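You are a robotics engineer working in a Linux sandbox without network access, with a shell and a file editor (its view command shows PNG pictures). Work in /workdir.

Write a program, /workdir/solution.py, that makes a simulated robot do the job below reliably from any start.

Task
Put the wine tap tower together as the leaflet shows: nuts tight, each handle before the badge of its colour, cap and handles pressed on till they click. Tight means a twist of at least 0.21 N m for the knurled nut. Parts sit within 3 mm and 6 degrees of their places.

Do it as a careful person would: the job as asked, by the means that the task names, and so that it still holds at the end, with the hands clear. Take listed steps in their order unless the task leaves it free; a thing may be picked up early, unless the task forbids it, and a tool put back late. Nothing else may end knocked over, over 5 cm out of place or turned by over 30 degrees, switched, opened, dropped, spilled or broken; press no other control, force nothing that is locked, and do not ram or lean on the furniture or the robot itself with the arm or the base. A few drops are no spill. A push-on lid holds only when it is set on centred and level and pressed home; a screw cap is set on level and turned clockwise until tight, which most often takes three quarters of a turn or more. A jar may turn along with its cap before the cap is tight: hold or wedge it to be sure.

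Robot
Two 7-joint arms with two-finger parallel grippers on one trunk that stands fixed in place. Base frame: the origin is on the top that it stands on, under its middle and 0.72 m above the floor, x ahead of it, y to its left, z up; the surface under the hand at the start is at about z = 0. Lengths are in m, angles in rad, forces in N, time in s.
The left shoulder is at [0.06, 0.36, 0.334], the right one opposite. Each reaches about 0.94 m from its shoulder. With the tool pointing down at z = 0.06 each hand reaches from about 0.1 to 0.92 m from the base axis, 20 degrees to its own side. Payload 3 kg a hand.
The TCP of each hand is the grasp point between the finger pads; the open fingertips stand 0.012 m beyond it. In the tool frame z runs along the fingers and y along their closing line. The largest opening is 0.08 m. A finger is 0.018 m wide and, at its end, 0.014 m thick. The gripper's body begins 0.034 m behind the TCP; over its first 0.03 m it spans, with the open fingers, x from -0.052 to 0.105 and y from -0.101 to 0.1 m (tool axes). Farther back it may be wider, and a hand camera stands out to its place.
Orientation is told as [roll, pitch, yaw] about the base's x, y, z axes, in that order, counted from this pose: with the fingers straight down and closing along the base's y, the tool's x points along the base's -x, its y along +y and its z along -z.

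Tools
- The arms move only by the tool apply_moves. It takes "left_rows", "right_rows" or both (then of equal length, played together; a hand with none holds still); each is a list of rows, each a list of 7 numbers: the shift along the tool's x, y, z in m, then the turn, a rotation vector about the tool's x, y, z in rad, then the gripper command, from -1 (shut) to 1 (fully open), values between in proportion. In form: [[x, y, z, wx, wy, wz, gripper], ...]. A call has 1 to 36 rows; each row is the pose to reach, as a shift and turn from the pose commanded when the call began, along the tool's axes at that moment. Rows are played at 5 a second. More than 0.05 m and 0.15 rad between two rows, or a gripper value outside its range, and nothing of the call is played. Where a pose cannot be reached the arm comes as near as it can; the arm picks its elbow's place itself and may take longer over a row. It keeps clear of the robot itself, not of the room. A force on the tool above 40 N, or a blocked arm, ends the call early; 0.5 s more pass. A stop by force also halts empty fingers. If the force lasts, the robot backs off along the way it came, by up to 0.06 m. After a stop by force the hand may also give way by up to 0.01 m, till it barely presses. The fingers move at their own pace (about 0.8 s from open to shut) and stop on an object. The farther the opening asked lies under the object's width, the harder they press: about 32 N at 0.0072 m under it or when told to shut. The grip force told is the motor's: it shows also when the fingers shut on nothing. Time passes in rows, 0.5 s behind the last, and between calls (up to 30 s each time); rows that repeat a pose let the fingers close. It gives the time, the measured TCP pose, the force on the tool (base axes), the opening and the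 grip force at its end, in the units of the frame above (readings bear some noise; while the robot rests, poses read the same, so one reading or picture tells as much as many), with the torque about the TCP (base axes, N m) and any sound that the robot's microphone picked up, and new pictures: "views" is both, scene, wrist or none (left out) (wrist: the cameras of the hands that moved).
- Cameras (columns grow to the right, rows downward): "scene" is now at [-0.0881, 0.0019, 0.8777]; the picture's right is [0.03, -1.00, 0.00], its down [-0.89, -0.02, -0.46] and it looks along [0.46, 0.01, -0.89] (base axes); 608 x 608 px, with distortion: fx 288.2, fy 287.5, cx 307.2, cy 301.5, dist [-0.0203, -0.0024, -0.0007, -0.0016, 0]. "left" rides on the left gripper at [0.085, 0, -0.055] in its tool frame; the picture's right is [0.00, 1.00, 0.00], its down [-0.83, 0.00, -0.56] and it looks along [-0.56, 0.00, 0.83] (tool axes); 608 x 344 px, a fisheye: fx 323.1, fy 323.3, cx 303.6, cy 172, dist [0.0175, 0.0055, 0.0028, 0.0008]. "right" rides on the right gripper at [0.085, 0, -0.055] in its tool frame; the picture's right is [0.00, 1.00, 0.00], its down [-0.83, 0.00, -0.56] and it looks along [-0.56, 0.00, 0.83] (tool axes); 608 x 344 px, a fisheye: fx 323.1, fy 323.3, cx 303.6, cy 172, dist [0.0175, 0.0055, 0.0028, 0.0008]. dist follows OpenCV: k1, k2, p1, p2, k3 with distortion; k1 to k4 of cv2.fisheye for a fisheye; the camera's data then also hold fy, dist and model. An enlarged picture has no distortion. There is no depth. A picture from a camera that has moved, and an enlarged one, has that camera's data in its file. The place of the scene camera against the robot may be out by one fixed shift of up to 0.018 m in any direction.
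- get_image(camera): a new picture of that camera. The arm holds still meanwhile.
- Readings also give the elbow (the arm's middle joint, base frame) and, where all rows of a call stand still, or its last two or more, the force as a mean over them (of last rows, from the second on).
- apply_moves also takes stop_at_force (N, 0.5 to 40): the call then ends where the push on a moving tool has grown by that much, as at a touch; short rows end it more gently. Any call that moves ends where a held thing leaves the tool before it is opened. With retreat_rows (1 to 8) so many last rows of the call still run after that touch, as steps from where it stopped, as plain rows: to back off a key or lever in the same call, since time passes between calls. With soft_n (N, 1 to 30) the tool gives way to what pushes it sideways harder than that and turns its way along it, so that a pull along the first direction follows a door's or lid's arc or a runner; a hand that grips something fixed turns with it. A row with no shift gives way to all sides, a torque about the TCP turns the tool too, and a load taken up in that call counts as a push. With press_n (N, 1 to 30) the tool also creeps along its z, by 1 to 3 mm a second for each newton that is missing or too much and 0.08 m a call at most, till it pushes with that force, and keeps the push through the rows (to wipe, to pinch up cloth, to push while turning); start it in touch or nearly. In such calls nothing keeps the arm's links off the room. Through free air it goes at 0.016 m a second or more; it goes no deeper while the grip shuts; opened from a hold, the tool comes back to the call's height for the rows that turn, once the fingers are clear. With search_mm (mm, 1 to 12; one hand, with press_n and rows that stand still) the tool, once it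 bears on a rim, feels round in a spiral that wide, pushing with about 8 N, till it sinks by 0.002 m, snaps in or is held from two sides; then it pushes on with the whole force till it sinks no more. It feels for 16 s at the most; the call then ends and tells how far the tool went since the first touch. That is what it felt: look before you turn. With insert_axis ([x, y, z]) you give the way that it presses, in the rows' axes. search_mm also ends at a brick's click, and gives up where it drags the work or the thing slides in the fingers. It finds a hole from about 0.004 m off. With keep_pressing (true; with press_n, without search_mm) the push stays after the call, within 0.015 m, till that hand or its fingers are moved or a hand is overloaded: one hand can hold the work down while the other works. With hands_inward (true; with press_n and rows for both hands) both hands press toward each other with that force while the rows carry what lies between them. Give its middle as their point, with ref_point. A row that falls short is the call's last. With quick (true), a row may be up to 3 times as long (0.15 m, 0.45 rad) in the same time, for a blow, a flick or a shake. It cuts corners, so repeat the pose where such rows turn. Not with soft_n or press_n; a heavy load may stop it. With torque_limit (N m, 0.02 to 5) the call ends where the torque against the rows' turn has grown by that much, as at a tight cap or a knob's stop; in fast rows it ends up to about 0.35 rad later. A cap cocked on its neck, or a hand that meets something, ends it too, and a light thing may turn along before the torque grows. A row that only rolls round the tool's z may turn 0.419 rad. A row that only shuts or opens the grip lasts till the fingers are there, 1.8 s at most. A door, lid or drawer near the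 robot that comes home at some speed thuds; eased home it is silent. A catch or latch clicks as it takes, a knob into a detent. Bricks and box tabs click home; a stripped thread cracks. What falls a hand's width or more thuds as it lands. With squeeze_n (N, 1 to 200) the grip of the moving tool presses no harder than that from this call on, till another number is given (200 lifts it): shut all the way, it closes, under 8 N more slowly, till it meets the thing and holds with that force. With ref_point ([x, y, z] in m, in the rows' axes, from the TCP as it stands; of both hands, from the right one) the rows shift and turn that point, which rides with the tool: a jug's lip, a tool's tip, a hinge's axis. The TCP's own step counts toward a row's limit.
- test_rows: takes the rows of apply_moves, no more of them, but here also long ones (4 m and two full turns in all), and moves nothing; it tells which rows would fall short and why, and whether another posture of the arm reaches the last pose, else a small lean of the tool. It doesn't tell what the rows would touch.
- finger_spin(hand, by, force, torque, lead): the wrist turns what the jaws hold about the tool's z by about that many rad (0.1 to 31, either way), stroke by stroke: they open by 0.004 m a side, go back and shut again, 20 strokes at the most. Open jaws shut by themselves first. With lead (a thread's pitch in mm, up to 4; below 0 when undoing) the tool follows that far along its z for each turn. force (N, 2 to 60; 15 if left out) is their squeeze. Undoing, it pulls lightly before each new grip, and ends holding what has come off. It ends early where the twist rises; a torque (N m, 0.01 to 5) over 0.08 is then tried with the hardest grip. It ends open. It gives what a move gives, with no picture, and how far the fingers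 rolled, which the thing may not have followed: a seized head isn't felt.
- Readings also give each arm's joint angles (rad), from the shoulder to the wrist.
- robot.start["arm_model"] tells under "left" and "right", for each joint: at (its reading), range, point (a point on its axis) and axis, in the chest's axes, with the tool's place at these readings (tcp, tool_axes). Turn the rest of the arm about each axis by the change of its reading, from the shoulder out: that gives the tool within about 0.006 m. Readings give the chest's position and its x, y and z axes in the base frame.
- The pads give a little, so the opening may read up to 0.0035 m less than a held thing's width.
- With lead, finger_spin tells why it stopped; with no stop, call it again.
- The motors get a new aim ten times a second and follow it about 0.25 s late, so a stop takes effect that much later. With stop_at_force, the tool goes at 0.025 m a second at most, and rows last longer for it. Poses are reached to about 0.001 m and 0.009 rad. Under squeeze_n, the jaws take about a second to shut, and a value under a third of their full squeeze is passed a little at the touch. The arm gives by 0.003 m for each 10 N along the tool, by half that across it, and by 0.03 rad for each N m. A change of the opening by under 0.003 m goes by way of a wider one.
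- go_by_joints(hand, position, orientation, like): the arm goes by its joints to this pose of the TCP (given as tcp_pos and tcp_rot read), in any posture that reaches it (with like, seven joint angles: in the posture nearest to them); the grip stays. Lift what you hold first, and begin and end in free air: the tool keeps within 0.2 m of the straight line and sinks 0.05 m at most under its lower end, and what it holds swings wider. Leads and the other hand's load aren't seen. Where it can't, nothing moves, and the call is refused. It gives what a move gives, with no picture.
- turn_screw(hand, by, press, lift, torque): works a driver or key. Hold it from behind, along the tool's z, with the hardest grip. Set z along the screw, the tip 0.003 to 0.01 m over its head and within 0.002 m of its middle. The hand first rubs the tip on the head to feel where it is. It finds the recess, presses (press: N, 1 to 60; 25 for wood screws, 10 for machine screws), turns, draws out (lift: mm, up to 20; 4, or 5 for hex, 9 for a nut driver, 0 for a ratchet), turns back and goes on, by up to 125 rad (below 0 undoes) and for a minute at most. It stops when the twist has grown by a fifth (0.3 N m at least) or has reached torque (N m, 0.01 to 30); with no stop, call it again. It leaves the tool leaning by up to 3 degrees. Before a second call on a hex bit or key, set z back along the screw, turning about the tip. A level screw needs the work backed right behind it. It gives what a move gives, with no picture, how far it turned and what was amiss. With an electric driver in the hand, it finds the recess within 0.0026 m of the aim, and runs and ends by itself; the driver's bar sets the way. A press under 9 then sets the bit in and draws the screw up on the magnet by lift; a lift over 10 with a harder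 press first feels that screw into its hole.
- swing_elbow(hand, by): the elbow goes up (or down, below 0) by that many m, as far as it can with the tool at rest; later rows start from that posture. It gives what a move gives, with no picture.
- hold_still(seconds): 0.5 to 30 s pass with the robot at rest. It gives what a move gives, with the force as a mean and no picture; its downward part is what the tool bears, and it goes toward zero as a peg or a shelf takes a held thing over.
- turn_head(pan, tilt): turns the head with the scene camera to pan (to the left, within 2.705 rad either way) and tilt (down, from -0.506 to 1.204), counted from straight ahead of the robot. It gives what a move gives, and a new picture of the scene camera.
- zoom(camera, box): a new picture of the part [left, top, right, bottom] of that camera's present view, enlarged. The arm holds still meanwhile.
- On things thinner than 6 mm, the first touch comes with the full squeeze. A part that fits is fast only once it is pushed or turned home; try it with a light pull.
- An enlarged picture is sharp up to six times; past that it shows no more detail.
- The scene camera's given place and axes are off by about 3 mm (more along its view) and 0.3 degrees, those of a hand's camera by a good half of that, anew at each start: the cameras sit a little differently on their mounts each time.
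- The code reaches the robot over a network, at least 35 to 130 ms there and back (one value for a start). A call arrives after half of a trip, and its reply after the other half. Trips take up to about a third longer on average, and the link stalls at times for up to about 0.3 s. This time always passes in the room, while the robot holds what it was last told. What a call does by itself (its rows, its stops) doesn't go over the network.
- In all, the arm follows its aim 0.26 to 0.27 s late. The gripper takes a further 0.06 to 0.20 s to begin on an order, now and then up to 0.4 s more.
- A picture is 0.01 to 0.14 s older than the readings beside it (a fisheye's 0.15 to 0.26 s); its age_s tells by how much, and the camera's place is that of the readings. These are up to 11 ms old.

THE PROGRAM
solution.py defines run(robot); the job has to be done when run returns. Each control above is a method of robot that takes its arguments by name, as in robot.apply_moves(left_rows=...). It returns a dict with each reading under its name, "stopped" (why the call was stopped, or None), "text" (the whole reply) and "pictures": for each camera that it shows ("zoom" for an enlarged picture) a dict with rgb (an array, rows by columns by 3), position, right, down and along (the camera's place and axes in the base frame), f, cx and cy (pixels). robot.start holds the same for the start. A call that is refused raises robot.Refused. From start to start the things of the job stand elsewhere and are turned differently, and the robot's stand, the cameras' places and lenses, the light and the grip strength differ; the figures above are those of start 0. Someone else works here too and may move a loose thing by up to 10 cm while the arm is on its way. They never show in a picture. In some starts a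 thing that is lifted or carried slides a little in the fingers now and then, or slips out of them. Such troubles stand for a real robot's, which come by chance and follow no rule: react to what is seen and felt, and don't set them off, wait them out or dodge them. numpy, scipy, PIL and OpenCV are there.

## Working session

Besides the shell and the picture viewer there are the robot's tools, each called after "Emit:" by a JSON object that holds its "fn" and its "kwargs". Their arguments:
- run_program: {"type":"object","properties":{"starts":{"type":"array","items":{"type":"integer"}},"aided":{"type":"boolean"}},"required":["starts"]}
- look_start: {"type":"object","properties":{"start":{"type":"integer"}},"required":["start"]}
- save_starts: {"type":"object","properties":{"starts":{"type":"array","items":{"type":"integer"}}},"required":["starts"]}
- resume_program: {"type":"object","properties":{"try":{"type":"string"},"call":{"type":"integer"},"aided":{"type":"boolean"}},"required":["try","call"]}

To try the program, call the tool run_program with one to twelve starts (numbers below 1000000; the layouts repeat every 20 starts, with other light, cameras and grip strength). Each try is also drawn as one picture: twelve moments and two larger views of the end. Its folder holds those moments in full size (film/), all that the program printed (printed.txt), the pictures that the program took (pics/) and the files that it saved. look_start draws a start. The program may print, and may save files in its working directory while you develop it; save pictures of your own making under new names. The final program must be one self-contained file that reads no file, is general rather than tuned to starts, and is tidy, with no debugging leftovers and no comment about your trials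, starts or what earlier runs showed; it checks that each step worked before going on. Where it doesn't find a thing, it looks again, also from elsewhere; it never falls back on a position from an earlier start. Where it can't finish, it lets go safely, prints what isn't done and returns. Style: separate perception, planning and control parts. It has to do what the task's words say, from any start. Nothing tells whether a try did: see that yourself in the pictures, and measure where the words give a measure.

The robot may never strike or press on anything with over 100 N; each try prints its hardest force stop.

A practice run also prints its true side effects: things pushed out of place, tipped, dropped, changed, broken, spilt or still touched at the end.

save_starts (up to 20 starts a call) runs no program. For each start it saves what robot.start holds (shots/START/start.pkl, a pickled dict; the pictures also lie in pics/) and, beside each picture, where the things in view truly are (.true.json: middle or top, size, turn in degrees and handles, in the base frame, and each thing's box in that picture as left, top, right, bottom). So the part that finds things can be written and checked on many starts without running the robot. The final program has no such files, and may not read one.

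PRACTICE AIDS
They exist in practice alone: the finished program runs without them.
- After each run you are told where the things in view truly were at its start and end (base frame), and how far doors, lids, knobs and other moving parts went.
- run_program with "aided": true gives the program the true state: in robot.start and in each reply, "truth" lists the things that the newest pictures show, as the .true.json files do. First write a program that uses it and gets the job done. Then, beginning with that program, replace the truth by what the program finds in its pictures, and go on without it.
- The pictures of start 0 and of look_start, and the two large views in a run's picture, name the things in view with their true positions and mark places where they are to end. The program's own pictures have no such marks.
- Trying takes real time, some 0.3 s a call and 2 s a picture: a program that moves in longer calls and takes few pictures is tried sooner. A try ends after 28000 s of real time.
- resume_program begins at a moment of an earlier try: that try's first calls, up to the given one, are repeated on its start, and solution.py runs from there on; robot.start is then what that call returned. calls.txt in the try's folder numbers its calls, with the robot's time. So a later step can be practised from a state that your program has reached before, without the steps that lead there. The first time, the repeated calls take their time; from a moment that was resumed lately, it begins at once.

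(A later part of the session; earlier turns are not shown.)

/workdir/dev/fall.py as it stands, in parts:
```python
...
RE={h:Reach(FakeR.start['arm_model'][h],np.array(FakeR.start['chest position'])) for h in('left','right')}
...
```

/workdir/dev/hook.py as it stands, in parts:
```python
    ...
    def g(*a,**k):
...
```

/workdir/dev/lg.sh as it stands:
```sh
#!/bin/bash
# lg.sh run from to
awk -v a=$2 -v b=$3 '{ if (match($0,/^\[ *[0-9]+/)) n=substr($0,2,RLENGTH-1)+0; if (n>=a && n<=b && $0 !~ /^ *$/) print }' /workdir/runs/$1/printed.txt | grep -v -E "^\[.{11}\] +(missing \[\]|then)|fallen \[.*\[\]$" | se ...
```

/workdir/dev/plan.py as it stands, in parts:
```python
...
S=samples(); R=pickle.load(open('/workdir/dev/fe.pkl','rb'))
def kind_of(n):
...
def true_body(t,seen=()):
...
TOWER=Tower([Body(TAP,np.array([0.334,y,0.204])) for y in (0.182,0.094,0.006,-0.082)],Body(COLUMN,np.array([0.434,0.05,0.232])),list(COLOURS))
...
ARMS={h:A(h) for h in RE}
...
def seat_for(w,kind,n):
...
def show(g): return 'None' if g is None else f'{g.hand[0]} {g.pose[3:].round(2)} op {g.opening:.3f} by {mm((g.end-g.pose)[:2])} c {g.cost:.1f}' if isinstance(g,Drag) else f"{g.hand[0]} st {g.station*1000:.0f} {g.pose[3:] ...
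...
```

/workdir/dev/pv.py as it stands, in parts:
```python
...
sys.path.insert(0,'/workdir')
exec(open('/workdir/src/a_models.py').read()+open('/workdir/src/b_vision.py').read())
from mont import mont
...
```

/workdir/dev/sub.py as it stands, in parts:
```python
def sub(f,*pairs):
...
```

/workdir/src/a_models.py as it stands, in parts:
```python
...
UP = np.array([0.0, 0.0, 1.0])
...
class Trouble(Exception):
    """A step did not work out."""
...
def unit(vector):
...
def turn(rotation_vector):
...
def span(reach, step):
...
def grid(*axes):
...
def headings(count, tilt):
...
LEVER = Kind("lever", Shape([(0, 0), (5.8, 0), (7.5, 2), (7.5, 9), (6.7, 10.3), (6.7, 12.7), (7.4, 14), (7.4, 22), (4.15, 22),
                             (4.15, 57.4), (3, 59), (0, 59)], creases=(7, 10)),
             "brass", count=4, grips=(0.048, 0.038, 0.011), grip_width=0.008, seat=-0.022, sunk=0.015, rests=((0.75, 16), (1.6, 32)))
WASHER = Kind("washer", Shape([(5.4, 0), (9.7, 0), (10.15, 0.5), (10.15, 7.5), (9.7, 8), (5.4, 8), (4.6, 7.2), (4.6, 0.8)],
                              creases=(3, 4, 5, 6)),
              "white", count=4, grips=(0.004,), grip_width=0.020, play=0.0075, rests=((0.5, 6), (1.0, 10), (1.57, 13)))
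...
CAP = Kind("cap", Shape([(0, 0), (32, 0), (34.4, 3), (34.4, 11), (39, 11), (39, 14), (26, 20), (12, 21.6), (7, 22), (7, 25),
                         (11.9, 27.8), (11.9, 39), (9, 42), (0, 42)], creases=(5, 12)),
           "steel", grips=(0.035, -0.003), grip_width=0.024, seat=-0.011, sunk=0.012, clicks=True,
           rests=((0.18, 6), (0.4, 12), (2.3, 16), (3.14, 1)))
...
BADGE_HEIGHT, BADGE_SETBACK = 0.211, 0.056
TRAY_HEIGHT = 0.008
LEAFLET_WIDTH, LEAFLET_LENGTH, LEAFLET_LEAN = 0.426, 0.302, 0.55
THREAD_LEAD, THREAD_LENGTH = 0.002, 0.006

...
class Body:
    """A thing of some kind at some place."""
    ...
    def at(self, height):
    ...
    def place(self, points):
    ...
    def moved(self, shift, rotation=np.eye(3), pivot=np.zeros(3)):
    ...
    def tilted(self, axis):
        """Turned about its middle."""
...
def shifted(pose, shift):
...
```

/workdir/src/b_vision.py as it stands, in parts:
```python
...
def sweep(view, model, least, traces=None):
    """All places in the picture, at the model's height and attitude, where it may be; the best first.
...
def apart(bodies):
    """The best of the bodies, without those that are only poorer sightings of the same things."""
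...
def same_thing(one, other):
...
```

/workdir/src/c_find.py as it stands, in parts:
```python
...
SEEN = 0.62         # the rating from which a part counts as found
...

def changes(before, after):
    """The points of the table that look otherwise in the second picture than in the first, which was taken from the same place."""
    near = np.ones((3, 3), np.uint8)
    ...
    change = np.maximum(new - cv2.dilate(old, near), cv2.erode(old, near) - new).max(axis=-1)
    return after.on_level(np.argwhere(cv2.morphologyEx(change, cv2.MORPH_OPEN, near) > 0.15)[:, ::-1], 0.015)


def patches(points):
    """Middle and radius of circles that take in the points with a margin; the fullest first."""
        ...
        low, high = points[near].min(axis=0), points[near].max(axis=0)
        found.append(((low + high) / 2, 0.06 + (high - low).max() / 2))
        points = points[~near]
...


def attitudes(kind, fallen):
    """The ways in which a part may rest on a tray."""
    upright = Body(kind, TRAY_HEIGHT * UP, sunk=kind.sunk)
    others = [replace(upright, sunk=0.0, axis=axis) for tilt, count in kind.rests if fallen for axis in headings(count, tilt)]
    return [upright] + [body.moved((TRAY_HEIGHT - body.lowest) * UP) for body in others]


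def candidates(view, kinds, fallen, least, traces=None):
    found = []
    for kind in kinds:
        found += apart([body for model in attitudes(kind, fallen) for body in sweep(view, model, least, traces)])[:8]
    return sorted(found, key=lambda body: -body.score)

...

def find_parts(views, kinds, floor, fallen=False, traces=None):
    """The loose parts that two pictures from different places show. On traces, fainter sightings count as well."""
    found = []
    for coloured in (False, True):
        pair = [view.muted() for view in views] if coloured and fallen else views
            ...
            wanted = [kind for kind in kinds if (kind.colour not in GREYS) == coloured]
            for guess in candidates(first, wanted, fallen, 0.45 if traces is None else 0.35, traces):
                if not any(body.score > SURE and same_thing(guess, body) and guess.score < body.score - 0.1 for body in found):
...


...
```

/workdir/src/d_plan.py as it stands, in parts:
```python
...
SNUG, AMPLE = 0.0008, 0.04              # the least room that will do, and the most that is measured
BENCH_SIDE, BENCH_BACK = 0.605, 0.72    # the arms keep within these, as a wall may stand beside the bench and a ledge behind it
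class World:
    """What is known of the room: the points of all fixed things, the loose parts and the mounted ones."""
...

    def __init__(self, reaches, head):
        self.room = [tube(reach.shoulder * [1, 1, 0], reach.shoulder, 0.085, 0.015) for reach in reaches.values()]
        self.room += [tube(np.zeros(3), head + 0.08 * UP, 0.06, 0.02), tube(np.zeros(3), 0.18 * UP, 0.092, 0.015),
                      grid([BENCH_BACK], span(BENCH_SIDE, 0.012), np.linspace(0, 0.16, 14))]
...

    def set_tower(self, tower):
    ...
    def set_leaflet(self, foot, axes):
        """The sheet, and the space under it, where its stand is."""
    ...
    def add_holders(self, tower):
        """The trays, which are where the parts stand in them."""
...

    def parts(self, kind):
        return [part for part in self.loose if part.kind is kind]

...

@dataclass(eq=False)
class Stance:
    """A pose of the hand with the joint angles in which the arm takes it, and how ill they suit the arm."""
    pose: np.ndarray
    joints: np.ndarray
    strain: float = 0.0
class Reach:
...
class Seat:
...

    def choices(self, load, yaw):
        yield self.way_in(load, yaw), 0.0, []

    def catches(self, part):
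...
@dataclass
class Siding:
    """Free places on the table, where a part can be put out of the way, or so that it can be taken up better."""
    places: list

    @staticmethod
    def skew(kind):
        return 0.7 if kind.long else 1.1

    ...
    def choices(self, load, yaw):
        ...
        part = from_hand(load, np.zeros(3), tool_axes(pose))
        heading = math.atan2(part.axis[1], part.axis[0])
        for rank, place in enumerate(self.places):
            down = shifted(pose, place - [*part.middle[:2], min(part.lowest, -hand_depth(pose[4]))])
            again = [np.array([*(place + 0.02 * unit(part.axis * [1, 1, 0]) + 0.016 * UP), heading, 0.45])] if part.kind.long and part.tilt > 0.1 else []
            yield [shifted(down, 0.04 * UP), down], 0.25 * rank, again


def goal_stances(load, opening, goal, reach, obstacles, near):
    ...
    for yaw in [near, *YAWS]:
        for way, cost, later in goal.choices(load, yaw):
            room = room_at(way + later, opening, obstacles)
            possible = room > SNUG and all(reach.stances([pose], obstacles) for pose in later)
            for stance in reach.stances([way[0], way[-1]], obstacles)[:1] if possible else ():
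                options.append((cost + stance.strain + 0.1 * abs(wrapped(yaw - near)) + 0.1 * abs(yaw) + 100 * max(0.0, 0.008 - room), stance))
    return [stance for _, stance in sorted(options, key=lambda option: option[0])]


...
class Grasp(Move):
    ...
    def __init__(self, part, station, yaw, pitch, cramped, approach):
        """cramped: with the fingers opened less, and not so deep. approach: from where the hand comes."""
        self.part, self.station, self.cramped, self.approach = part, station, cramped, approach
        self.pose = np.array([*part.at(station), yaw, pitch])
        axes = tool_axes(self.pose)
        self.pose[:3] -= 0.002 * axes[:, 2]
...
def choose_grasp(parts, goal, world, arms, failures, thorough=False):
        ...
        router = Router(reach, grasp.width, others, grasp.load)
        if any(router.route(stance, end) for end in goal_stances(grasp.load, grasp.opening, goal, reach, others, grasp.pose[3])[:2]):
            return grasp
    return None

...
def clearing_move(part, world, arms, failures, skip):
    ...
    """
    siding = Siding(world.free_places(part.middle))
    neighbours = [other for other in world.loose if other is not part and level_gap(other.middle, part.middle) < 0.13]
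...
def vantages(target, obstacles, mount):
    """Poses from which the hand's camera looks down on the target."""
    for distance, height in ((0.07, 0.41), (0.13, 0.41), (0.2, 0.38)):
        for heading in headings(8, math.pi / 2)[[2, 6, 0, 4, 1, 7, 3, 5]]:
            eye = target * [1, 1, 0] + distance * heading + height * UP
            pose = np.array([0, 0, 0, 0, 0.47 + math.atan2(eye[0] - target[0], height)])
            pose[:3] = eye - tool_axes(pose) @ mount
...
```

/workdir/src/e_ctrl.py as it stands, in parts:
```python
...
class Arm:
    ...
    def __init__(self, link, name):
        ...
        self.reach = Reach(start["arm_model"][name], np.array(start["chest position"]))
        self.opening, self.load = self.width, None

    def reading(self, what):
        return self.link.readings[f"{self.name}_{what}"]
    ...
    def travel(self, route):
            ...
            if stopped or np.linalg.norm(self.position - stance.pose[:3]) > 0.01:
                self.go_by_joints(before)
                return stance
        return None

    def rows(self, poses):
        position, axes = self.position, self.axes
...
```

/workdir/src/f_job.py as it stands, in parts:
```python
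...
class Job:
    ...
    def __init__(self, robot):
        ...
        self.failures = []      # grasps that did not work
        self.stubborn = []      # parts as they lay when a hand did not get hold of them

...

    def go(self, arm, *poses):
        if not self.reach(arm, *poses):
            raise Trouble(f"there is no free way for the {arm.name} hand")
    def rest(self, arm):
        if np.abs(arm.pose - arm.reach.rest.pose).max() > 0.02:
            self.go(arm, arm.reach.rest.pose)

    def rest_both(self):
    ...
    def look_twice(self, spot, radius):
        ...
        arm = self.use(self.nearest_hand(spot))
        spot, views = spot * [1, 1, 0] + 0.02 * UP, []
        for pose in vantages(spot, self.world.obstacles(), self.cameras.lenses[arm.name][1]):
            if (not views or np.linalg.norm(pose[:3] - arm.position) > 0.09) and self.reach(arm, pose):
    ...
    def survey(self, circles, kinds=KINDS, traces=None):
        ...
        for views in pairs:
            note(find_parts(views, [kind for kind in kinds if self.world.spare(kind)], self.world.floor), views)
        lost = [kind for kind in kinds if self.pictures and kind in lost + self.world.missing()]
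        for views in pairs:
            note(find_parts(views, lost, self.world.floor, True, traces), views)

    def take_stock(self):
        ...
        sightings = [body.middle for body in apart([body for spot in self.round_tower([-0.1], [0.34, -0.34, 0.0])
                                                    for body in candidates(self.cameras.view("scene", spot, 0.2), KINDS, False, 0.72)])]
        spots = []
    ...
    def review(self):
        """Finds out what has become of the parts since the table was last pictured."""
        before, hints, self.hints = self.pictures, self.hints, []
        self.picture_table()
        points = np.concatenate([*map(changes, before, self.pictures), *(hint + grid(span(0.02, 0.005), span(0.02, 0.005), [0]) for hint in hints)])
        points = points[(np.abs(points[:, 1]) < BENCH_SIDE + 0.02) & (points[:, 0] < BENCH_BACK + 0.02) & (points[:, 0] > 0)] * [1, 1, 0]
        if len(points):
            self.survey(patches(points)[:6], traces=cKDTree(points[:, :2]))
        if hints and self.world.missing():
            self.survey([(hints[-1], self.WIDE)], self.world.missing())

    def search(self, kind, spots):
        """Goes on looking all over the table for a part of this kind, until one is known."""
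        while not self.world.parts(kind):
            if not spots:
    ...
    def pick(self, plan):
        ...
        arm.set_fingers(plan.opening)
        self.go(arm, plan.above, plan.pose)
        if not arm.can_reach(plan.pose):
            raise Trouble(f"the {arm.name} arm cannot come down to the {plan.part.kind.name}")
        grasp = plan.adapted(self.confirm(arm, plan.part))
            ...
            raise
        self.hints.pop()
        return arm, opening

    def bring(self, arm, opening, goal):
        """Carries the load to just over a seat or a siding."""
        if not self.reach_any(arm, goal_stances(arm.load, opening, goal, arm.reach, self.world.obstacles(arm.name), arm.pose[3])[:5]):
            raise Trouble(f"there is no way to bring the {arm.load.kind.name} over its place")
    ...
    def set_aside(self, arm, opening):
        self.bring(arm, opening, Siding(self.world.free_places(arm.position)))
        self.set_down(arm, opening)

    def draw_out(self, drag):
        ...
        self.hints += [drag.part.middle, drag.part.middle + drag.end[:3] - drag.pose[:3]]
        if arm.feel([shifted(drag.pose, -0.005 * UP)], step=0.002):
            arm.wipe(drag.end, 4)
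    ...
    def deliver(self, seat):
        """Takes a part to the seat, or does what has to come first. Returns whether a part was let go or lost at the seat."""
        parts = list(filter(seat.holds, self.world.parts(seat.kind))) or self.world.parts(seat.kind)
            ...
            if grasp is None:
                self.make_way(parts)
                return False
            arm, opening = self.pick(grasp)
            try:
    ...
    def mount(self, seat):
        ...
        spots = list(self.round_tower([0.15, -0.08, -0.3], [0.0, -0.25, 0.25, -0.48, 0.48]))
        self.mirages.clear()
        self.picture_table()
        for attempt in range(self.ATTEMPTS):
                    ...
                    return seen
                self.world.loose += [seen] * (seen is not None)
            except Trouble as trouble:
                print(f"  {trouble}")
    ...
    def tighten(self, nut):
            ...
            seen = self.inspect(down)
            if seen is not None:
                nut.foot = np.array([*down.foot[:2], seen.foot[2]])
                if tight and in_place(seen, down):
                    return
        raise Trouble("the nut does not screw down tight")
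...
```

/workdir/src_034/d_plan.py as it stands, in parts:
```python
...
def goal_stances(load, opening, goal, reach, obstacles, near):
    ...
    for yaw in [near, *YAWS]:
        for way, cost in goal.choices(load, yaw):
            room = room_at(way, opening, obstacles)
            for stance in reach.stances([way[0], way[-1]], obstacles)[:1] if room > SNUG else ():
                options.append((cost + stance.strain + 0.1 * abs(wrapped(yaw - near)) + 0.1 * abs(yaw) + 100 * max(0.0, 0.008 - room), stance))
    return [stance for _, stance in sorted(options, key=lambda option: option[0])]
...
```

```bash
cd /workdir; export OMP_NUM_THREADS=1 OPENBLAS_NUM_THREADS=1
cat > dev/c35.py <<'E'
import sys,re; ARGS=sys.argv[1:]; sys.argv=['x','lib']
exec(open('/workdir/dev/plan.py').read())
def leaflet(run):
    l=[x for x in open(f'/workdir/runs/{run}/printed.txt') if 'leaflet' in x][1]; m=re.search(r'leaflet \[(.*)\] (\S+)',l)
    return np.array(eval(m[1]))/1000,turn(float(m[2])*UP)@turn([0,LEAFLET_LEAN,0])
def case(run,call,kind,tap,keep=False,tag='surveyF'):
    w=World(RE,np.array([-0.088,0,0.878])); w.set_tower(TOWER); w.set_leaflet(*leaflet(run))
    first=S[0]['before']; cap=Body(CAP,np.array([0.402,-0.25,0.009]),sunk=CAP.sunk,score=1)
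    w.loose=[true_body(t) for t in first if kind_of(t['name'])]+[cap]; w.add_holders(TOWER)
    fs=[f for f in sorted(glob.glob(f'/workdir/runs/{run}/k*{tag}*.pkl')) if call-40<int(os.path.basename(f)[1:5])<=call]
    found=[b for f in fs for b in (kl(f)[1] if tag!='again' else kl(f)[2:3]) if b.kind is kind and (kind is CAP or not any(o.kind is kind and np.linalg.norm(o.middle-b.middle)<0.004 for o in w.loose))]
    part=max(found,key=lambda b:b.score); part.sunk=0
    w.loose=[b for b in w.loose if not (b.kind is CAP or b.kind is kind and kind.count==1)]+[part]
    seat=seat_for(w,kind,tap)
    if kind is not CAP: w.mounted=w.mounted[:1]+[Body(LEVER,TOWER.taps[tap].foot+LEVER.seat*UP)]*(kind is not LEVER)
    return w,part,seat
def stages(w,part,goal,thorough=False):
    for name,moves in (('grasps',list(grasps(part,goal,w.obstacles(without=part),thorough))),('drags',list(drags(part,w.obstacles(without=part),thorough)))):
        ok=[(h,m,st) for h in ARMS for ob in [w.obstacles(h)] for m in moves for st in ARMS[h].reach.stances(m.way,ob)[:1]]
        free=[(h,m) for h in ARMS for m in moves if ARMS[h].reach.stances(m.way,cKDTree([[9,9,9]]))]
        print(f'  {name} {len(moves)} kin {len(free)} stance {len(ok)} ways {len(ways_out(part,w.obstacles(without=part)))}')
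        if moves: P=np.array([m.pose[3:] for m in moves]); print(f'    yaw {sorted(set(P[:,0].round(1).tolist()))} pitch {P[:,1].min():.2f}..{P[:,1].max():.2f}')
        for h,m,st in ok[::max(1,len(ok)//4)][:4]:
            m.hand=h; print('    '+show(m)+f' j {st.joints.round(1)} route {len((r:=Router(ARMS[h].reach,m.opening,w.obstacles(h))).route(ARMS[h].stance,st) or [])} {len(r.known)} {mm(r.ends[1][1])}')
E
cat > /tmp/t1.py <<'E'
exec(open('/workdir/dev/c35.py').read())
w,part,seat=case('035_start1',572,LEVER,0)
sd=Siding(w.free_places(part.middle)); g=choose_grasp([part],sd,w,ARMS,[]); print(show(g),np.round(sd.places,2))
w.loose.remove(part)
for zero in (0,1):
    load=g.load
    if zero:
        axis=unit(load.axis*[1,0,1]); load=replace(load,foot=load.at(g.station)*[1,0,1]-g.station*axis,axis=axis)
    print(load.axis,sd.best_pitch(load),sd.unrest(load,sd.best_pitch(load)))
    ob=w.obstacles('left')
    for yaw in (0,1,2):
        for way,c,later in sd.choices(load,yaw):
            print(yaw,np.round(way[1],3),mm(room_at(way,g.opening,ob)),np.round(later,2),later and mm(room_at(later,g.opening,ob)),[len(RE['left'].stances([p],ob)) for p in later])
print('washer'); w,part,seat=case('035_start13',529,WASHER,3); print(mm(part.middle),mm(part.lowest)); stages(w,part,seat); stages(w,part,Siding(w.free_places(part.middle)),True)
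E
python3 /tmp/t1.py
```

```text
l st 11 [0.13 0.15] lean -1.41 skew 0.61 w 25 above c 3.1 [[ 0.56 -0.26  0.  ]
 [ 0.14  0.16  0.  ]
 [ 0.6   0.02  0.  ]
 [ 0.54 -0.38  0.  ]]
[-0.7829  0.6087 -0.1282] 0.15000000000000002 0.2098034466521484
0 [ 0.546 -0.271  0.014  0.     0.15 ] 4.0 [[ 0.58 -0.25  0.02  0.65  0.45]] 4.3 [0]
0 [0.126 0.149 0.014 0.    0.15 ] 4.0 [[0.16 0.17 0.02 0.65 0.45]] 4.3 [4]
0 [0.586 0.009 0.014 0.    0.15 ] 4.0 [[0.62 0.03 0.02 0.65 0.45]] 0.0 [0]
0 [ 0.526 -0.391  0.014  0.     0.15 ] 4.0 [[ 0.56 -0.37  0.02  0.65  0.45]] 4.3 [0]
1 [ 0.562 -0.278  0.014  1.     0.15 ] 4.0 [[ 0.56 -0.24  0.02  1.65  0.45]] 4.3 [0]
1 [0.142 0.142 0.014 1.    0.15 ] 4.0 [[0.14 0.18 0.02 1.65 0.45]] 4.3 [0]
1 [0.602 0.002 0.014 1.    0.15 ] 4.0 [[0.6  0.04 0.02 1.65 0.45]] 3.0 [0]
1 [ 0.542 -0.398  0.014  1.     0.15 ] 4.0 [[ 0.54 -0.36  0.02  1.65  0.45]] 4.3 [0]
2 [ 0.576 -0.268  0.014  2.     0.15 ] 4.0 [[ 0.54 -0.25  0.02  2.65  0.45]] 4.3 [0]
2 [0.156 0.152 0.014 2.    0.15 ] 4.0 [[0.12 0.17 0.02 2.65 0.45]] 0.0 [0]
2 [0.616 0.012 0.014 2.    0.15 ] 0.0 [[0.58 0.03 0.02 2.65 0.45]] 1.6 [0]
2 [ 0.556 -0.388  0.014  2.     0.15 ] 4.0 [[ 0.52 -0.37  0.02  2.65  0.45]] 4.3 [0]
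[-0.9868  0.     -0.1616] 0.15000000000000002 0.21235674099728757
0 [ 0.542 -0.26   0.014  0.     0.15 ] 4.0 [[ 0.58 -0.26  0.02  0.    0.45]] 4.3 [0]
0 [0.122 0.16  0.014 0.    0.15 ] 4.0 [[0.16 0.16 0.02 0.   0.45]] 4.3 [0]
0 [0.582 0.02  0.014 0.    0.15 ] 4.0 [[0.62 0.02 0.02 0.   0.45]] 0.0 [0]
0 [ 0.522 -0.38   0.014  0.     0.15 ] 4.0 [[ 0.56 -0.38  0.02  0.    0.45]] 4.3 [0]
1 [ 0.55  -0.275  0.014  1.     0.15 ] 4.0 [[ 0.57 -0.24  0.02  1.    0.45]] 4.3 [6]
1 [0.13  0.145 0.014 1.    0.15 ] 1.2 [[0.15 0.18 0.02 1.   0.45]] 0.0 [0]
1 [0.59  0.005 0.014 1.    0.15 ] 4.0 [[0.61 0.04 0.02 1.   0.45]] 0.0 [0]
1 [ 0.53  -0.395  0.014  1.     0.15 ] 4.0 [[ 0.55 -0.36  0.02  1.    0.45]] 4.3 [0]
2 [ 0.568 -0.277  0.014  2.     0.15 ] 4.0 [[ 0.55 -0.24  0.02  2.    0.45]] 4.3 [0]
2 [0.148 0.143 0.014 2.    0.15 ] 4.0 [[0.13 0.18 0.02 2.   0.45]] 4.3 [0]
2 [0.608 0.003 0.014 2.    0.15 ] 4.0 [[0.59 0.04 0.02 2.   0.45]] 0.0 [0]
2 [ 0.548 -0.397  0.014  2.     0.15 ] 4.0 [[ 0.53 -0.36  0.02  2.    0.45]] 4.3 [4]
washer
[670.8, 196.6, 4.9] 0.9
  grasps 1 kin 2 stance 0 ways 6
    yaw [0.2] pitch -0.20..-0.20
  drags 6 kin 12 stance 0 ways 6
    yaw [-0.2, 0.0, 0.2] pitch -0.50..-0.20
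  grasps 2 kin 4 stance 0 ways 6
    yaw [0.2] pitch -0.20..-0.20
  drags 36 kin 71 stance 0 ways 6
    yaw [-0.2, -0.1, 0.0, 0.1, 0.2] pitch -0.50..0.10
```

```bash
cd /workdir; ls runs/035_start11/ | grep -v -E "^[dk][0-9]" ; ls runs/035_start11/film | head -20; ls runs/035_start11/pics | awk -F_ '$1>570 && $1<600' | head -20; bash dev/lg.sh 035_start11 575 620 170 | head; for s in 9 18; do grep -E "FORCED" runs/035_start$s/printed.txt | tr '\n' ';'; echo; done
```

```text
calls.txt
film
film.png
pics
printed.txt
solution.py
00_0s.png
01_45s.png
02_85s.png
03_170s.png
04_269s.png
05_412s.png
06_602s.png
07_866s.png
08_1160s.png
09_1456s.png
10_1702s.png
11_1897s.png
572_zoom.json
572_zoom.png
573_zoom.json
573_zoom.png
586_zoom.json
586_zoom.png
587_zoom.json
587_zoom.png
593_zoom.json
593_zoom.png
575 FORCED green handle [ 0.4  -0.12  0.35]
576 miss right [24.6 -211.7 0.3] [-0.012  0.006] goal [0.375 0.096 0.35  0.804 0.29 ] rows 1 T 1.0 [ 0.6  -0.22  0.04  2.23 -0.04  1.43 -0.14]
  the green handle slipped out of the fingers
582 survey [([579.7 -162.0] 0.11) ([314.3 -308.4] 0.11)]
595 missing ['green handle'] 14s
595 survey [([583.5 49.8] 0.17)]
603 missing ['green handle'] 35s
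603 survey [([583.5 -200.2] 0.17)]
610 missing ['green handle'] 32s
610 survey [([583.6 299.8] 0.17)]
[  85  172.6] FORCED cap [ 0.4  -0.25  0.08];[ 153  297.3] FORCED lever [0.4  0.2  0.34];[ 210  397.6] FORCED washer [0.26 0.29 0.07];[ 266  487.9] FORCED nut [ 0.25 -0.19  0.07];[ 335  614.2] FORCED lever [0.34 0.45 0.09];[ 480  954.1] FORCED green handle [ 0.32 -0.3   0.11];[ 594 1138.6] FORCED washer [ 0.33 -0.08  0.29];[ 617 1174.8] FORCED nut [ 0.25 -0.24  0.07];
[  88  165.2] FORCED cap [ 0.4  -0.29  0.08];[ 189  331.1] FORCED washer [0.31 0.28 0.3 ];[ 336  628.5] FORCED nut [ 0.22 -0.16  0.07];[ 486  960.9] FORCED lever [0.39 0.25 0.3 ];[ 549 1075.3] FORCED pink handle [ 0.33 -0.35  0.12];[ 684 1429.2] FORCED washer [0.3  0.36 0.06];[ 728 1502.9] FORCED red handle [ 0.34 -0.25  0.2 ];
```

```bash
cd /workdir; python3 - <<'E'
import cv2,numpy as np,glob
fs=sorted(glob.glob('runs/035_start11/pics/*zoom.png'))
sel=[f for f in fs if 555<=int(f.split('/')[-1][:3])<=604]; print([f.split('/')[-1][:3] for f in sel])
ims=[cv2.resize(cv2.imread(f),(500,500)) for f in sel[-8:]]
while len(ims)<8: ims.append(np.zeros_like(ims[0]))
cv2.imwrite('/tmp/m.png',np.vstack([np.hstack(ims[:4]),np.hstack(ims[4:])]))
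E
```

```text
['557', '558', '565', '566', '572', '573', '586', '587', '593']
```

View /tmp/m.png

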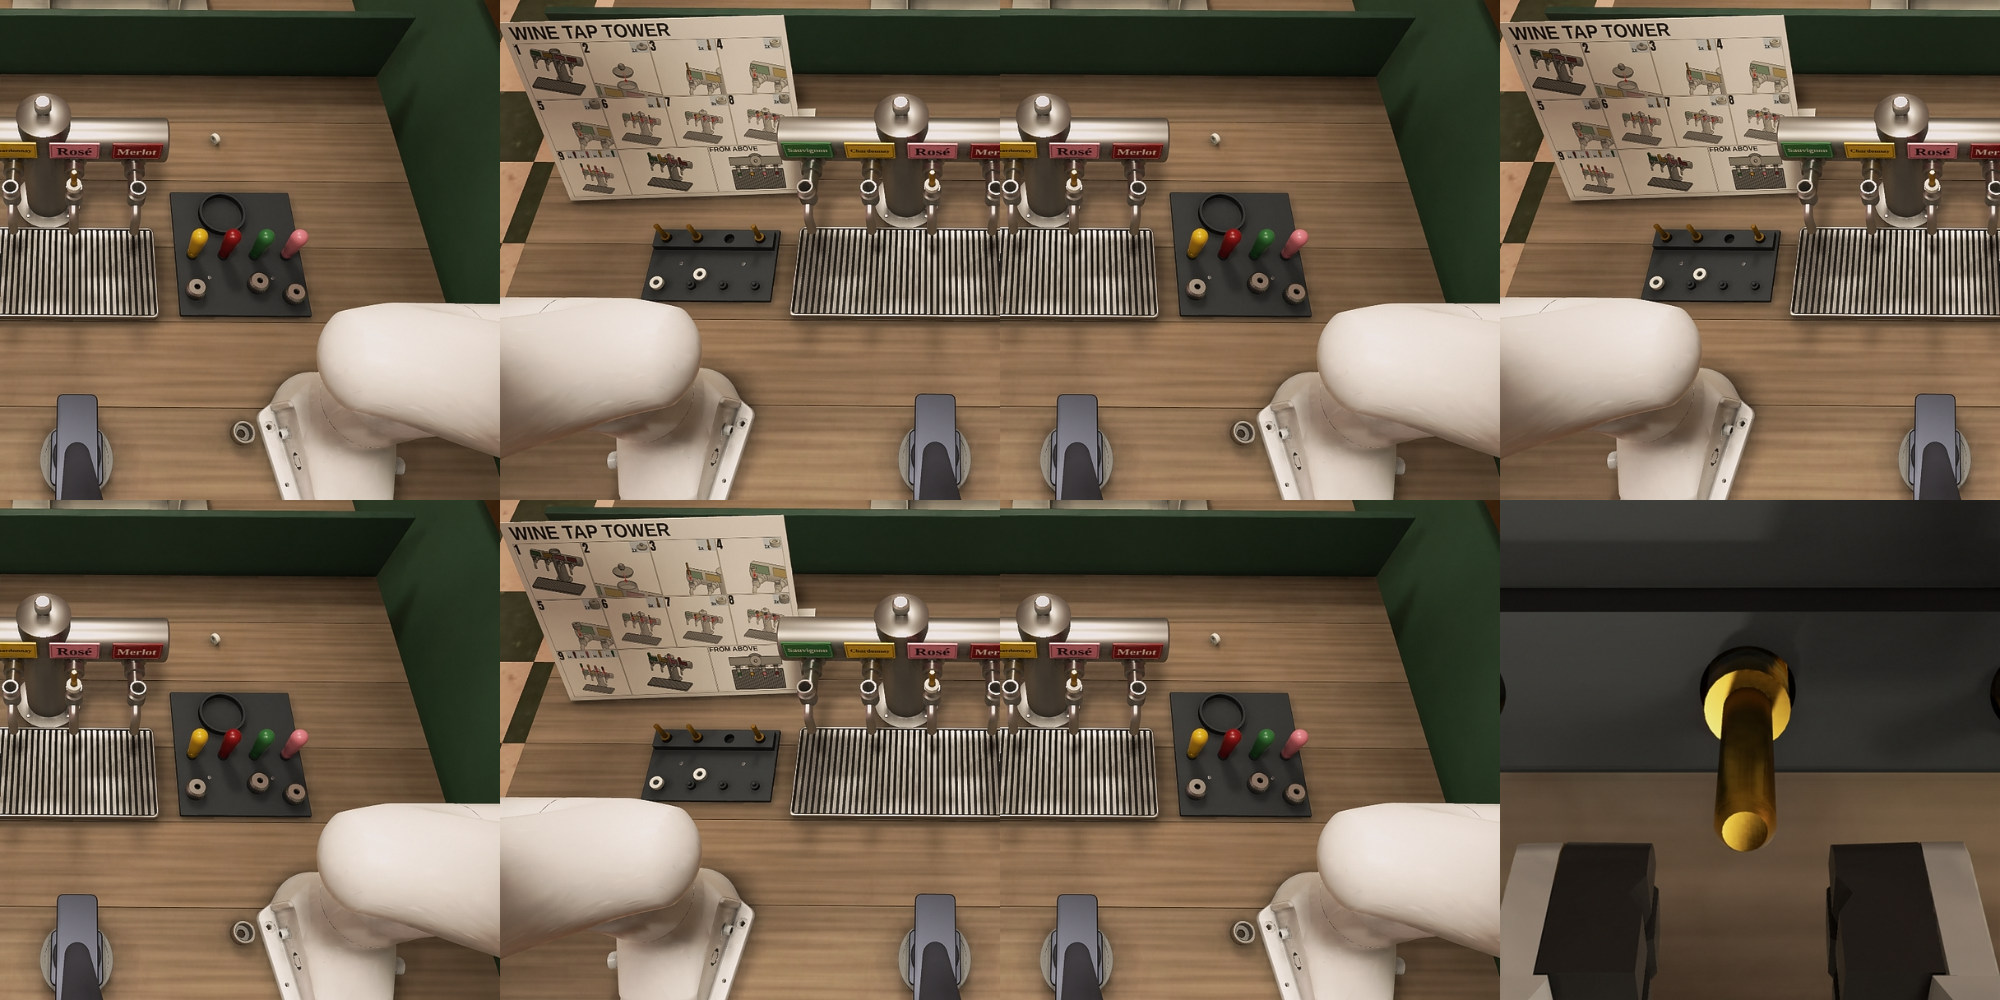

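```bash
cd /workdir; python3 - <<'E'
import cv2,numpy as np,glob
fs=sorted(glob.glob('runs/035_start11/pics/*zoom.png'))
sel=[f for f in fs if 620<=int(f.split('/')[-1][:3])<=680]; print([f.split('/')[-1][:3] for f in sel])
ims=[cv2.resize(cv2.imread(f),(500,500)) for f in sel[1:9]]
while len(ims)<8: ims.append(np.zeros_like(ims[0]))
cv2.imwrite('/tmp/m.png',np.vstack([np.hstack(ims[:4]),np.hstack(ims[4:])]))
E
```

```text
['624', '626', '627', '633', '649', '650', '654', '657', '660', '663', '669', '672', '676', '679']
```

View /tmp/m.png

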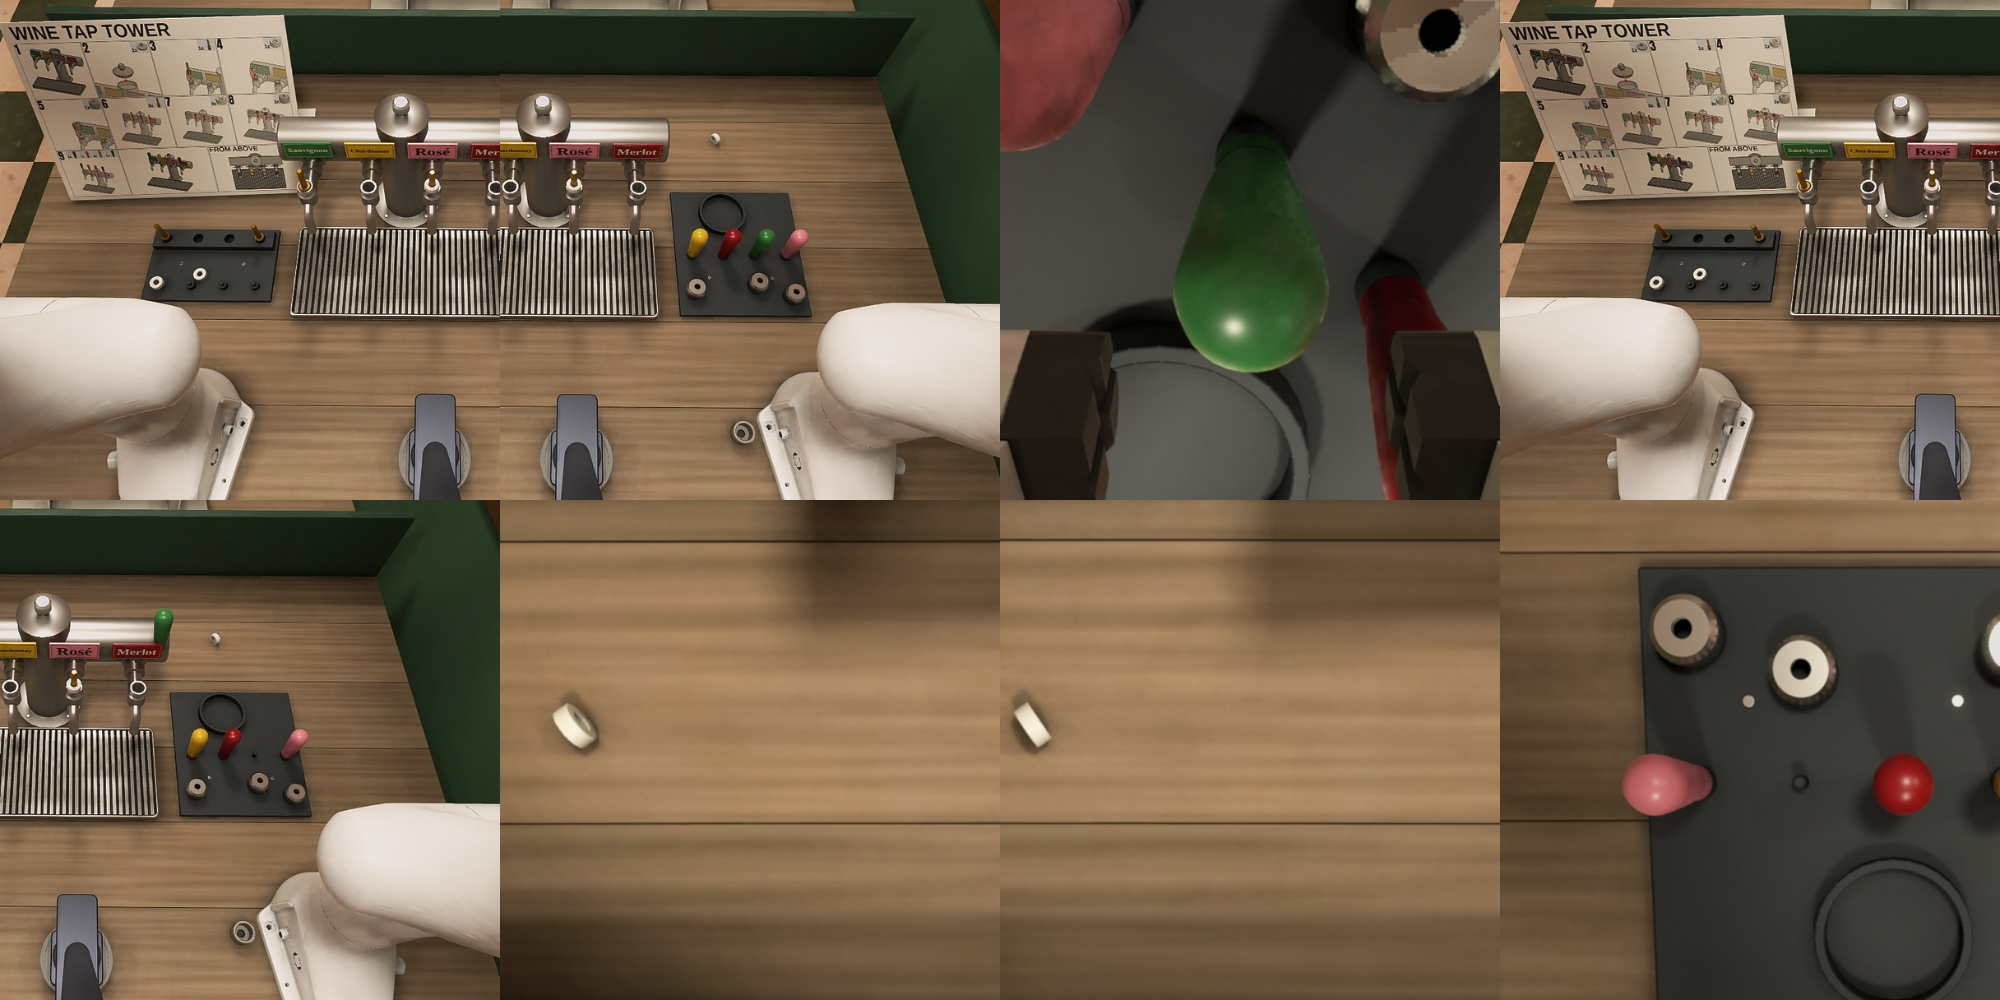

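```bash
cd /workdir; for f in runs/0[0-3]*_start*/printed.txt; do if ! grep -q FORCED $f; then n=$(grep -c -E "left the tool" $f); [ $n -gt 0 ] && { echo -n "$(echo $f | cut -d/ -f2) $n: "; grep -E "slipped" $f | sed -E 's/ *the (.*) slipped.*/\1/' | tr '\n' ','; echo; }; fi; done; grep -h -E "left the tool" runs/029_*/printed.txt | cut -c1-200 | head -12; ls runs | cut -d_ -f1 | uniq -c | tr '\n' ' '
```

```text
024_start0 1: cap,
026_start13 2: lever,
029_start15 1: cap,
029_start16 2: cap,nut,
029_start8 2: washer,yellow handle,pink handle,
033_start8 1: washer,
[  97  199.9]    > stopped (right hand): the held thing left the tool; the commanded pose is now the measured one
[  90  164.9]    > stopped in row 8 (right hand): the held thing left the tool; the commanded pose is now the measured one
[ 657 1162.4]    > stopped (left hand): the held thing left the tool; the commanded pose is now the measured one
[ 326  621.6]    > stopped (left hand): the held thing left the tool; the commanded pose is now the measured one
[ 806 1639.5]    > stopped (right hand): the held thing left the tool; the commanded pose is now the measured one
      1 002       1 003       1 004       1 005       1 006       1 007       1 008       1 009       1 010       1 011       1 012       1 013       1 014       1 015       1 016       1 017       1 018       1 019       6 020       1 021       1 022       1 023       1 024       1 025       6 026       1 027       6 028      12 029       1 030      12 031       1 032       1 033       6 034      12 035 
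```

```bash
cd /workdir; cp -r src src_035; cat > /tmp/e1.py <<'E'
exec(open('/workdir/dev/sub.py').read())
sub('src/a_models.py',
 ('''TRAY_HEIGHT = 0.008
''','''TRAY_HEIGHT = 0.008
PERCH_HEIGHT = 0.222    # of the middle of a part that has fallen on the tower and stayed there
'''))
sub('src/c_find.py',
 ('''def changes(before, after):
    """The points of the table that look otherwise in the second picture than in the first, which was taken from the same place."""''',
  '''def changes(before, after, height):
    """The points at that height which look otherwise in the second picture than in the first, taken from the same place."""'''),
 ('[:, ::-1], 0.015)','[:, ::-1], height)'),
 ('(high - low).max() / 2))','(high - low).max() / 2))'),
 ('''def attitudes(kind, fallen):
    """The ways in which a part may rest on a tray."""
    upright = Body(kind, TRAY_HEIGHT * UP, sunk=kind.sunk)
    others = [replace(upright, sunk=0.0, axis=axis) for tilt, count in kind.rests if fallen for axis in headings(count, tilt)]
    return [upright] + [body.moved((TRAY_HEIGHT - body.lowest) * UP) for body in others]


def candidates(view, kinds, fallen, least, traces=None):
    found = []
    for kind in kinds:
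        found += apart([body for model in attitudes(kind, fallen) for body in sweep(view, model, least, traces)])[:8]
''','''def as_stocked(kind):
    return [Body(kind, TRAY_HEIGHT * UP, sunk=kind.sunk)]


def as_fallen(kind):
    """The ways in which a part may rest on a tray."""
    lying = [Body(kind, np.zeros(3), axis) for tilt, count in kind.rests for axis in headings(count, tilt)]
    return as_stocked(kind) + [body.moved((TRAY_HEIGHT - body.lowest) * UP) for body in lying]


def as_perched(kind):
    """The ways in which a long part may be caught on top of the tower."""
    upright = Body(kind, (PERCH_HEIGHT - kind.shape.height / 2) * UP)
    return [upright.tilted(axis) for tilt, count in ((0.3, 10), (0.7, 20), (1.1, 28), (1.55, 32), (2.0, 28)) for axis in headings(count, tilt)]


def candidates(view, kinds, attitudes, least, traces=None):
    found = []
    for kind in kinds:
        found += apart([body for model in attitudes(kind) for body in sweep(view, model, least, traces)])[:8]
'''),
 ('''def find_parts(views, kinds, floor, fallen=False, traces=None):
    """The loose parts that two pictures from different places show. On traces, fainter sightings count as well."""
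    found = []
''','''def find_parts(views, kinds, floor, attitudes, traces=None):
    """The loose parts that two pictures from different places show. On traces, fainter sightings count as well."""
    found, fallen = [], attitudes is not as_stocked
'''),
 ('candidates(first, wanted, fallen, 0.45','candidates(first, wanted, attitudes, 0.45'))
sub('src/d_plan.py',
 ('''    def __init__(self, reaches, head):
''','''    def __init__(self, reaches, head):
        self.reaches = reaches
'''),
 ('''    def parts(self, kind):
''','''    def on_tower(self, places):
        """Those of the places that lie on or close by the top of the tower."""
        points = np.concatenate(self.tower)
        return places[cKDTree(points[points[:, 2] > 0.17, :2]).query(places[:, :2])[0] < 0.015]

    def parts(self, kind):
'''),
 ('''        yield self.way_in(load, yaw), 0.0, []''','''        yield self.way_in(load, yaw), 0.0'''),
 ('''@dataclass
class Siding:
    """Free places on the table, where a part can be put out of the way, or so that it can be taken up better."""
    places: list
''','''class Siding:
    """Free places on the table, where a part can be put out of the way, or so that it can be taken up better."""

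    def __init__(self, world, near):
        self.places = world.free_places(near)
        self.arms = [(reach, world.obstacles(hand)) for hand, reach in world.reaches.items()]
'''),
 ('''    def choices(self, load, yaw):
        """Ways down, each with its cost and, for a part that will lie, the pose in which it can be taken up again."""
''','''    def handy(self, place, axis):
        """Whether some hand will be able to take a long part from behind when it lies there."""
        pose = np.array([*(place + 0.02 * unit(axis * [1, 1, 0]) + 0.016 * UP), math.atan2(axis[1], axis[0]), 0.45])
        return any(room_at([pose], 0.03, obstacles) > SNUG and reach.stances([pose], obstacles) for reach, obstacles in self.arms)

    def choices(self, load, yaw):
        """Ways down, each with its cost."""
'''),
 ('''        heading = math.atan2(part.axis[1], part.axis[0])
        for rank''','''        for rank'''),
 ('''            again = [np.array([*(place + 0.02 * unit(part.axis * [1, 1, 0]) + 0.016 * UP), heading, 0.45])] if part.kind.long and part.tilt > 0.1 else []
            yield [shifted(down, 0.04 * UP), down], 0.25 * rank, again
''','''            awkward = part.kind.long and part.tilt > 0.1 and not self.handy(place, part.axis)
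            yield [shifted(down, 0.04 * UP), down], 0.25 * rank + 2 * awkward
'''),
 ('''        for way, cost, later in goal.choices(load, yaw):
            room = room_at(way + later, opening, obstacles)
            possible = room > SNUG and all(reach.stances([pose], obstacles) for pose in later)
            for stance in reach.stances([way[0], way[-1]], obstacles)[:1] if possible else ():
''','''        for way, cost in goal.choices(load, yaw):
            room = room_at(way, opening, obstacles)
            for stance in reach.stances([way[0], way[-1]], obstacles)[:1] if room > SNUG else ():
'''),
 ('''        self.part, self.station, self.cramped, self.approach = part, station, cramped, approach
''','''        self.part, self.station, self.cramped, self.approach = part, station, cramped, approach
        self.onward = []    # a route by which the part can be carried off
'''),
 ('''        if any(router.route(stance, end) for end in goal_stances(grasp.load, grasp.opening, goal, reach, others, grasp.pose[3])[:2]):
            return grasp
''','''        for end in goal_stances(grasp.load, grasp.opening, goal, reach, others, grasp.pose[3])[:2]:
            if route := router.route(stance, end):
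                grasp.onward = [stance, *route]
                return grasp
'''),
 ('siding = Siding(world.free_places(part.middle))','siding = Siding(world, part.middle)'),
 ('''    for distance, height in ((0.07, 0.41), (0.13, 0.41), (0.2, 0.38)):''','''    for distance, height in ((0.07, 0.39), (0.13, 0.39), (0.2, 0.36)):'''),
 ('eye = target * [1, 1, 0] + distance','eye = target + distance'),
 ('math.atan2(eye[0] - target[0], height)','math.atan2(eye[0] - target[0], height + 0.02)'))
sub('src/e_ctrl.py',
 ('''        self.opening, self.load = self.width, None
''','''        self.opening, self.load = self.width, None
        self.trail = []     # stances by which it can leave the place where it is, the nearest last
'''),
 ('''                self.go_by_joints(before)
                return stance
        return None
''','''                self.go_by_joints(before)
                return stance
            self.trail.append(stance)
        return None
'''))
sub('src/f_job.py',
 ('''    def go(self, arm, *poses):
''','''    def insist(self, arm, stances):
        """Like reach_any, but where no way is found, the arm backs out along its trail and looks for one from there."""
        for _ in range(10):
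            if self.reach_any(arm, stances):
                return True
            if not (stances and arm.trail):
                break
            arm.go_by_joints(arm.trail.pop())
        return False

    def go(self, arm, *poses):
'''),
 ('''        if np.abs(arm.pose - arm.reach.rest.pose).max() > 0.02:
            self.go(arm, arm.reach.rest.pose)
''','''        pose = arm.reach.rest.pose
        if np.abs(arm.pose - pose).max() > 0.02 and not self.insist(arm, arm.reach.stances([pose], self.world.obstacles(arm.name))[:6:2]):
            raise Trouble(f"the {arm.name} hand finds no way back")
        arm.trail.clear()
'''),
 ('''        spot, views = spot * [1, 1, 0] + 0.02 * UP, []
''','''        spot, views = np.array([*spot[:2], PERCH_HEIGHT if spot[2] > 0.12 else 0.02]), []
'''),
 ('''if self.world.spare(kind)], self.world.floor), views)''','''if self.world.spare(kind)], self.world.floor, as_stocked), views)'''),
 ('''            note(find_parts(views, lost, self.world.floor, True, traces), views)
''','''            note(find_parts(views, lost, self.world.floor, as_fallen, traces), views)

    def survey_tower(self, traces):
        """Looks for missing long parts on top of the tower, where these points of it have changed."""
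        for circle in patches(traces)[:2]:
            kinds = [kind for kind in self.world.missing() if kind.long]
            if kinds and (views := self.look_twice(*circle)):
                self.world.note([part for part in find_parts(views, kinds, self.world.floor, as_perched, cKDTree(traces[:, :2]))
                                 if part.score > SEEN and self.doubts(part) < 2 and not any(same_thing(part, other) for other in self.world.mounted)])
'''),
 ('KINDS, False, 0.72)','KINDS, as_stocked, 0.72)'),
 ('''        before, hints, self.hints = self.pictures, self.hints, []
        self.picture_table()
        points = np.concatenate([*map(changes, before, self.pictures), *(hint + grid(span(0.02, 0.005), span(0.02, 0.005), [0]) for hint in hints)])
        points = points[(np.abs(points[:, 1]) < BENCH_SIDE + 0.02) & (points[:, 0] < BENCH_BACK + 0.02) & (points[:, 0] > 0)] * [1, 1, 0]
        if len(points):
            self.survey(patches(points)[:6], traces=cKDTree(points[:, :2]))
        if hints and self.world.missing():
            self.survey([(hints[-1], self.WIDE)], self.world.missing())
''','''        def traces(height, places):
            spots = [np.array([*place[:2], height]) + grid(span(0.02, 0.005), span(0.02, 0.005), [0]) for place in places]
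            return np.concatenate([changes(old, new, height) for old, new in zip(before, self.pictures)] + spots)

        before, hints, self.hints = self.pictures, self.hints, []
        self.picture_table()
        points = traces(0.015, hints)
        points = points[(np.abs(points[:, 1]) < BENCH_SIDE + 0.02) & (points[:, 0] < BENCH_BACK + 0.02) & (points[:, 0] > 0)]
        if len(points):
            self.survey(patches(points)[:6], traces=cKDTree(points[:, :2]))
        self.survey_tower(self.world.on_tower(traces(PERCH_HEIGHT, [hint for hint in hints if hint[2] > 0.12])))
        if hints and self.world.missing():
            self.survey([(hints[-1] * [1, 1, 0], self.WIDE)], self.world.missing())
'''),
 ('''        """Goes on looking all over the table for a part of this kind, until one is known."""
''','''        """Sees to it that a part of this kind is known: where a hand has last seen one, or else anywhere on the table."""
        if not self.world.parts(kind):
            self.world.note([part for part in self.stubborn if part.kind is kind and not self.doubts(part)][-1:])
'''),
 ('''        self.go(arm, plan.above, plan.pose)
        if not arm.can_reach(plan.pose):
            raise''','''        if not (self.reach(arm, plan.above, plan.pose) and arm.can_reach(plan.pose)):
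            self.stubborn.append(plan.part)
            raise'''),
 ('''        self.hints.pop()
        return arm, opening
''','''        self.hints.pop()
        arm.trail = plan.onward[::-1]
        return arm, opening
'''),
 ('if not self.reach_any(arm, goal_stances(arm.load','if not self.insist(arm, goal_stances(arm.load'),
 ('''        self.bring(arm, opening, Siding(self.world.free_places(arm.position)))
        self.set_down(arm, opening)
''','''        """Puts the load on a free place or, if there is no way to one, down where the hand is."""
        try:
            self.bring(arm, opening, Siding(self.world, arm.position))
        finally:
            if arm.load is not None:
                self.set_down(arm, opening)
'''),
 ('shifted(drag.pose, -0.005 * UP)','shifted(drag.pose, -0.009 * UP)'),
 ('''Returns whether a part was let go or lost at the seat."""''','''Returns whether the seat is worth a look afterwards."""'''),
 ('''                self.make_way(parts)
                return False
''','''                self.make_way(parts)
                return seat.holds(parts[0])
'''),
 ('''        self.mirages.clear()
''','''        self.mirages, self.stubborn = [], []
'''),
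 ('''                self.world.loose += [seen] * (seen is not None)
''','''                if seen is not None:
                    self.world.loose.append(seen)
                    self.stubborn.append(seen)
'''),
 ('''        self.stubborn = []      # parts as they lay when a hand did not get hold of them''','''        self.stubborn = []      # parts as they lay when a hand did not get hold of them, or did not get them home'''))
E
python3 /tmp/e1.py; grep -n "find_parts\|candidates(\|Siding(" dev/*.py | cut -c1-140
```

```text
dev/fe.py:12:    r=find_parts(vs,[s['kind']],w.floor,True,cKDTree(p[:,:2]))
dev/hard.py:21:        sd=Siding(w.free_places(part.middle)); g=clearing_move(part,w,ARMS,[],0); how='NONE' if g is None else 'drag' if isin
dev/hook.py:60:_wrap(G,'find_parts',_fp)
dev/plan.py:62:        sd=Siding(w.free_places(part.middle)); g=clearing_move(part,w,ARMS,[],0); how='NONE' if g is None else 'drag' if isin
dev/why.py:8:    w,part,seat=get(id); sd=Siding(w.free_places(part.middle)); out=[f'{id} {part.kind.name} {mm(part.middle)}']
dev/why2.py:11:        w,part=scene(s); sd=Siding(w.free_places(part.middle)); C.clear()
```

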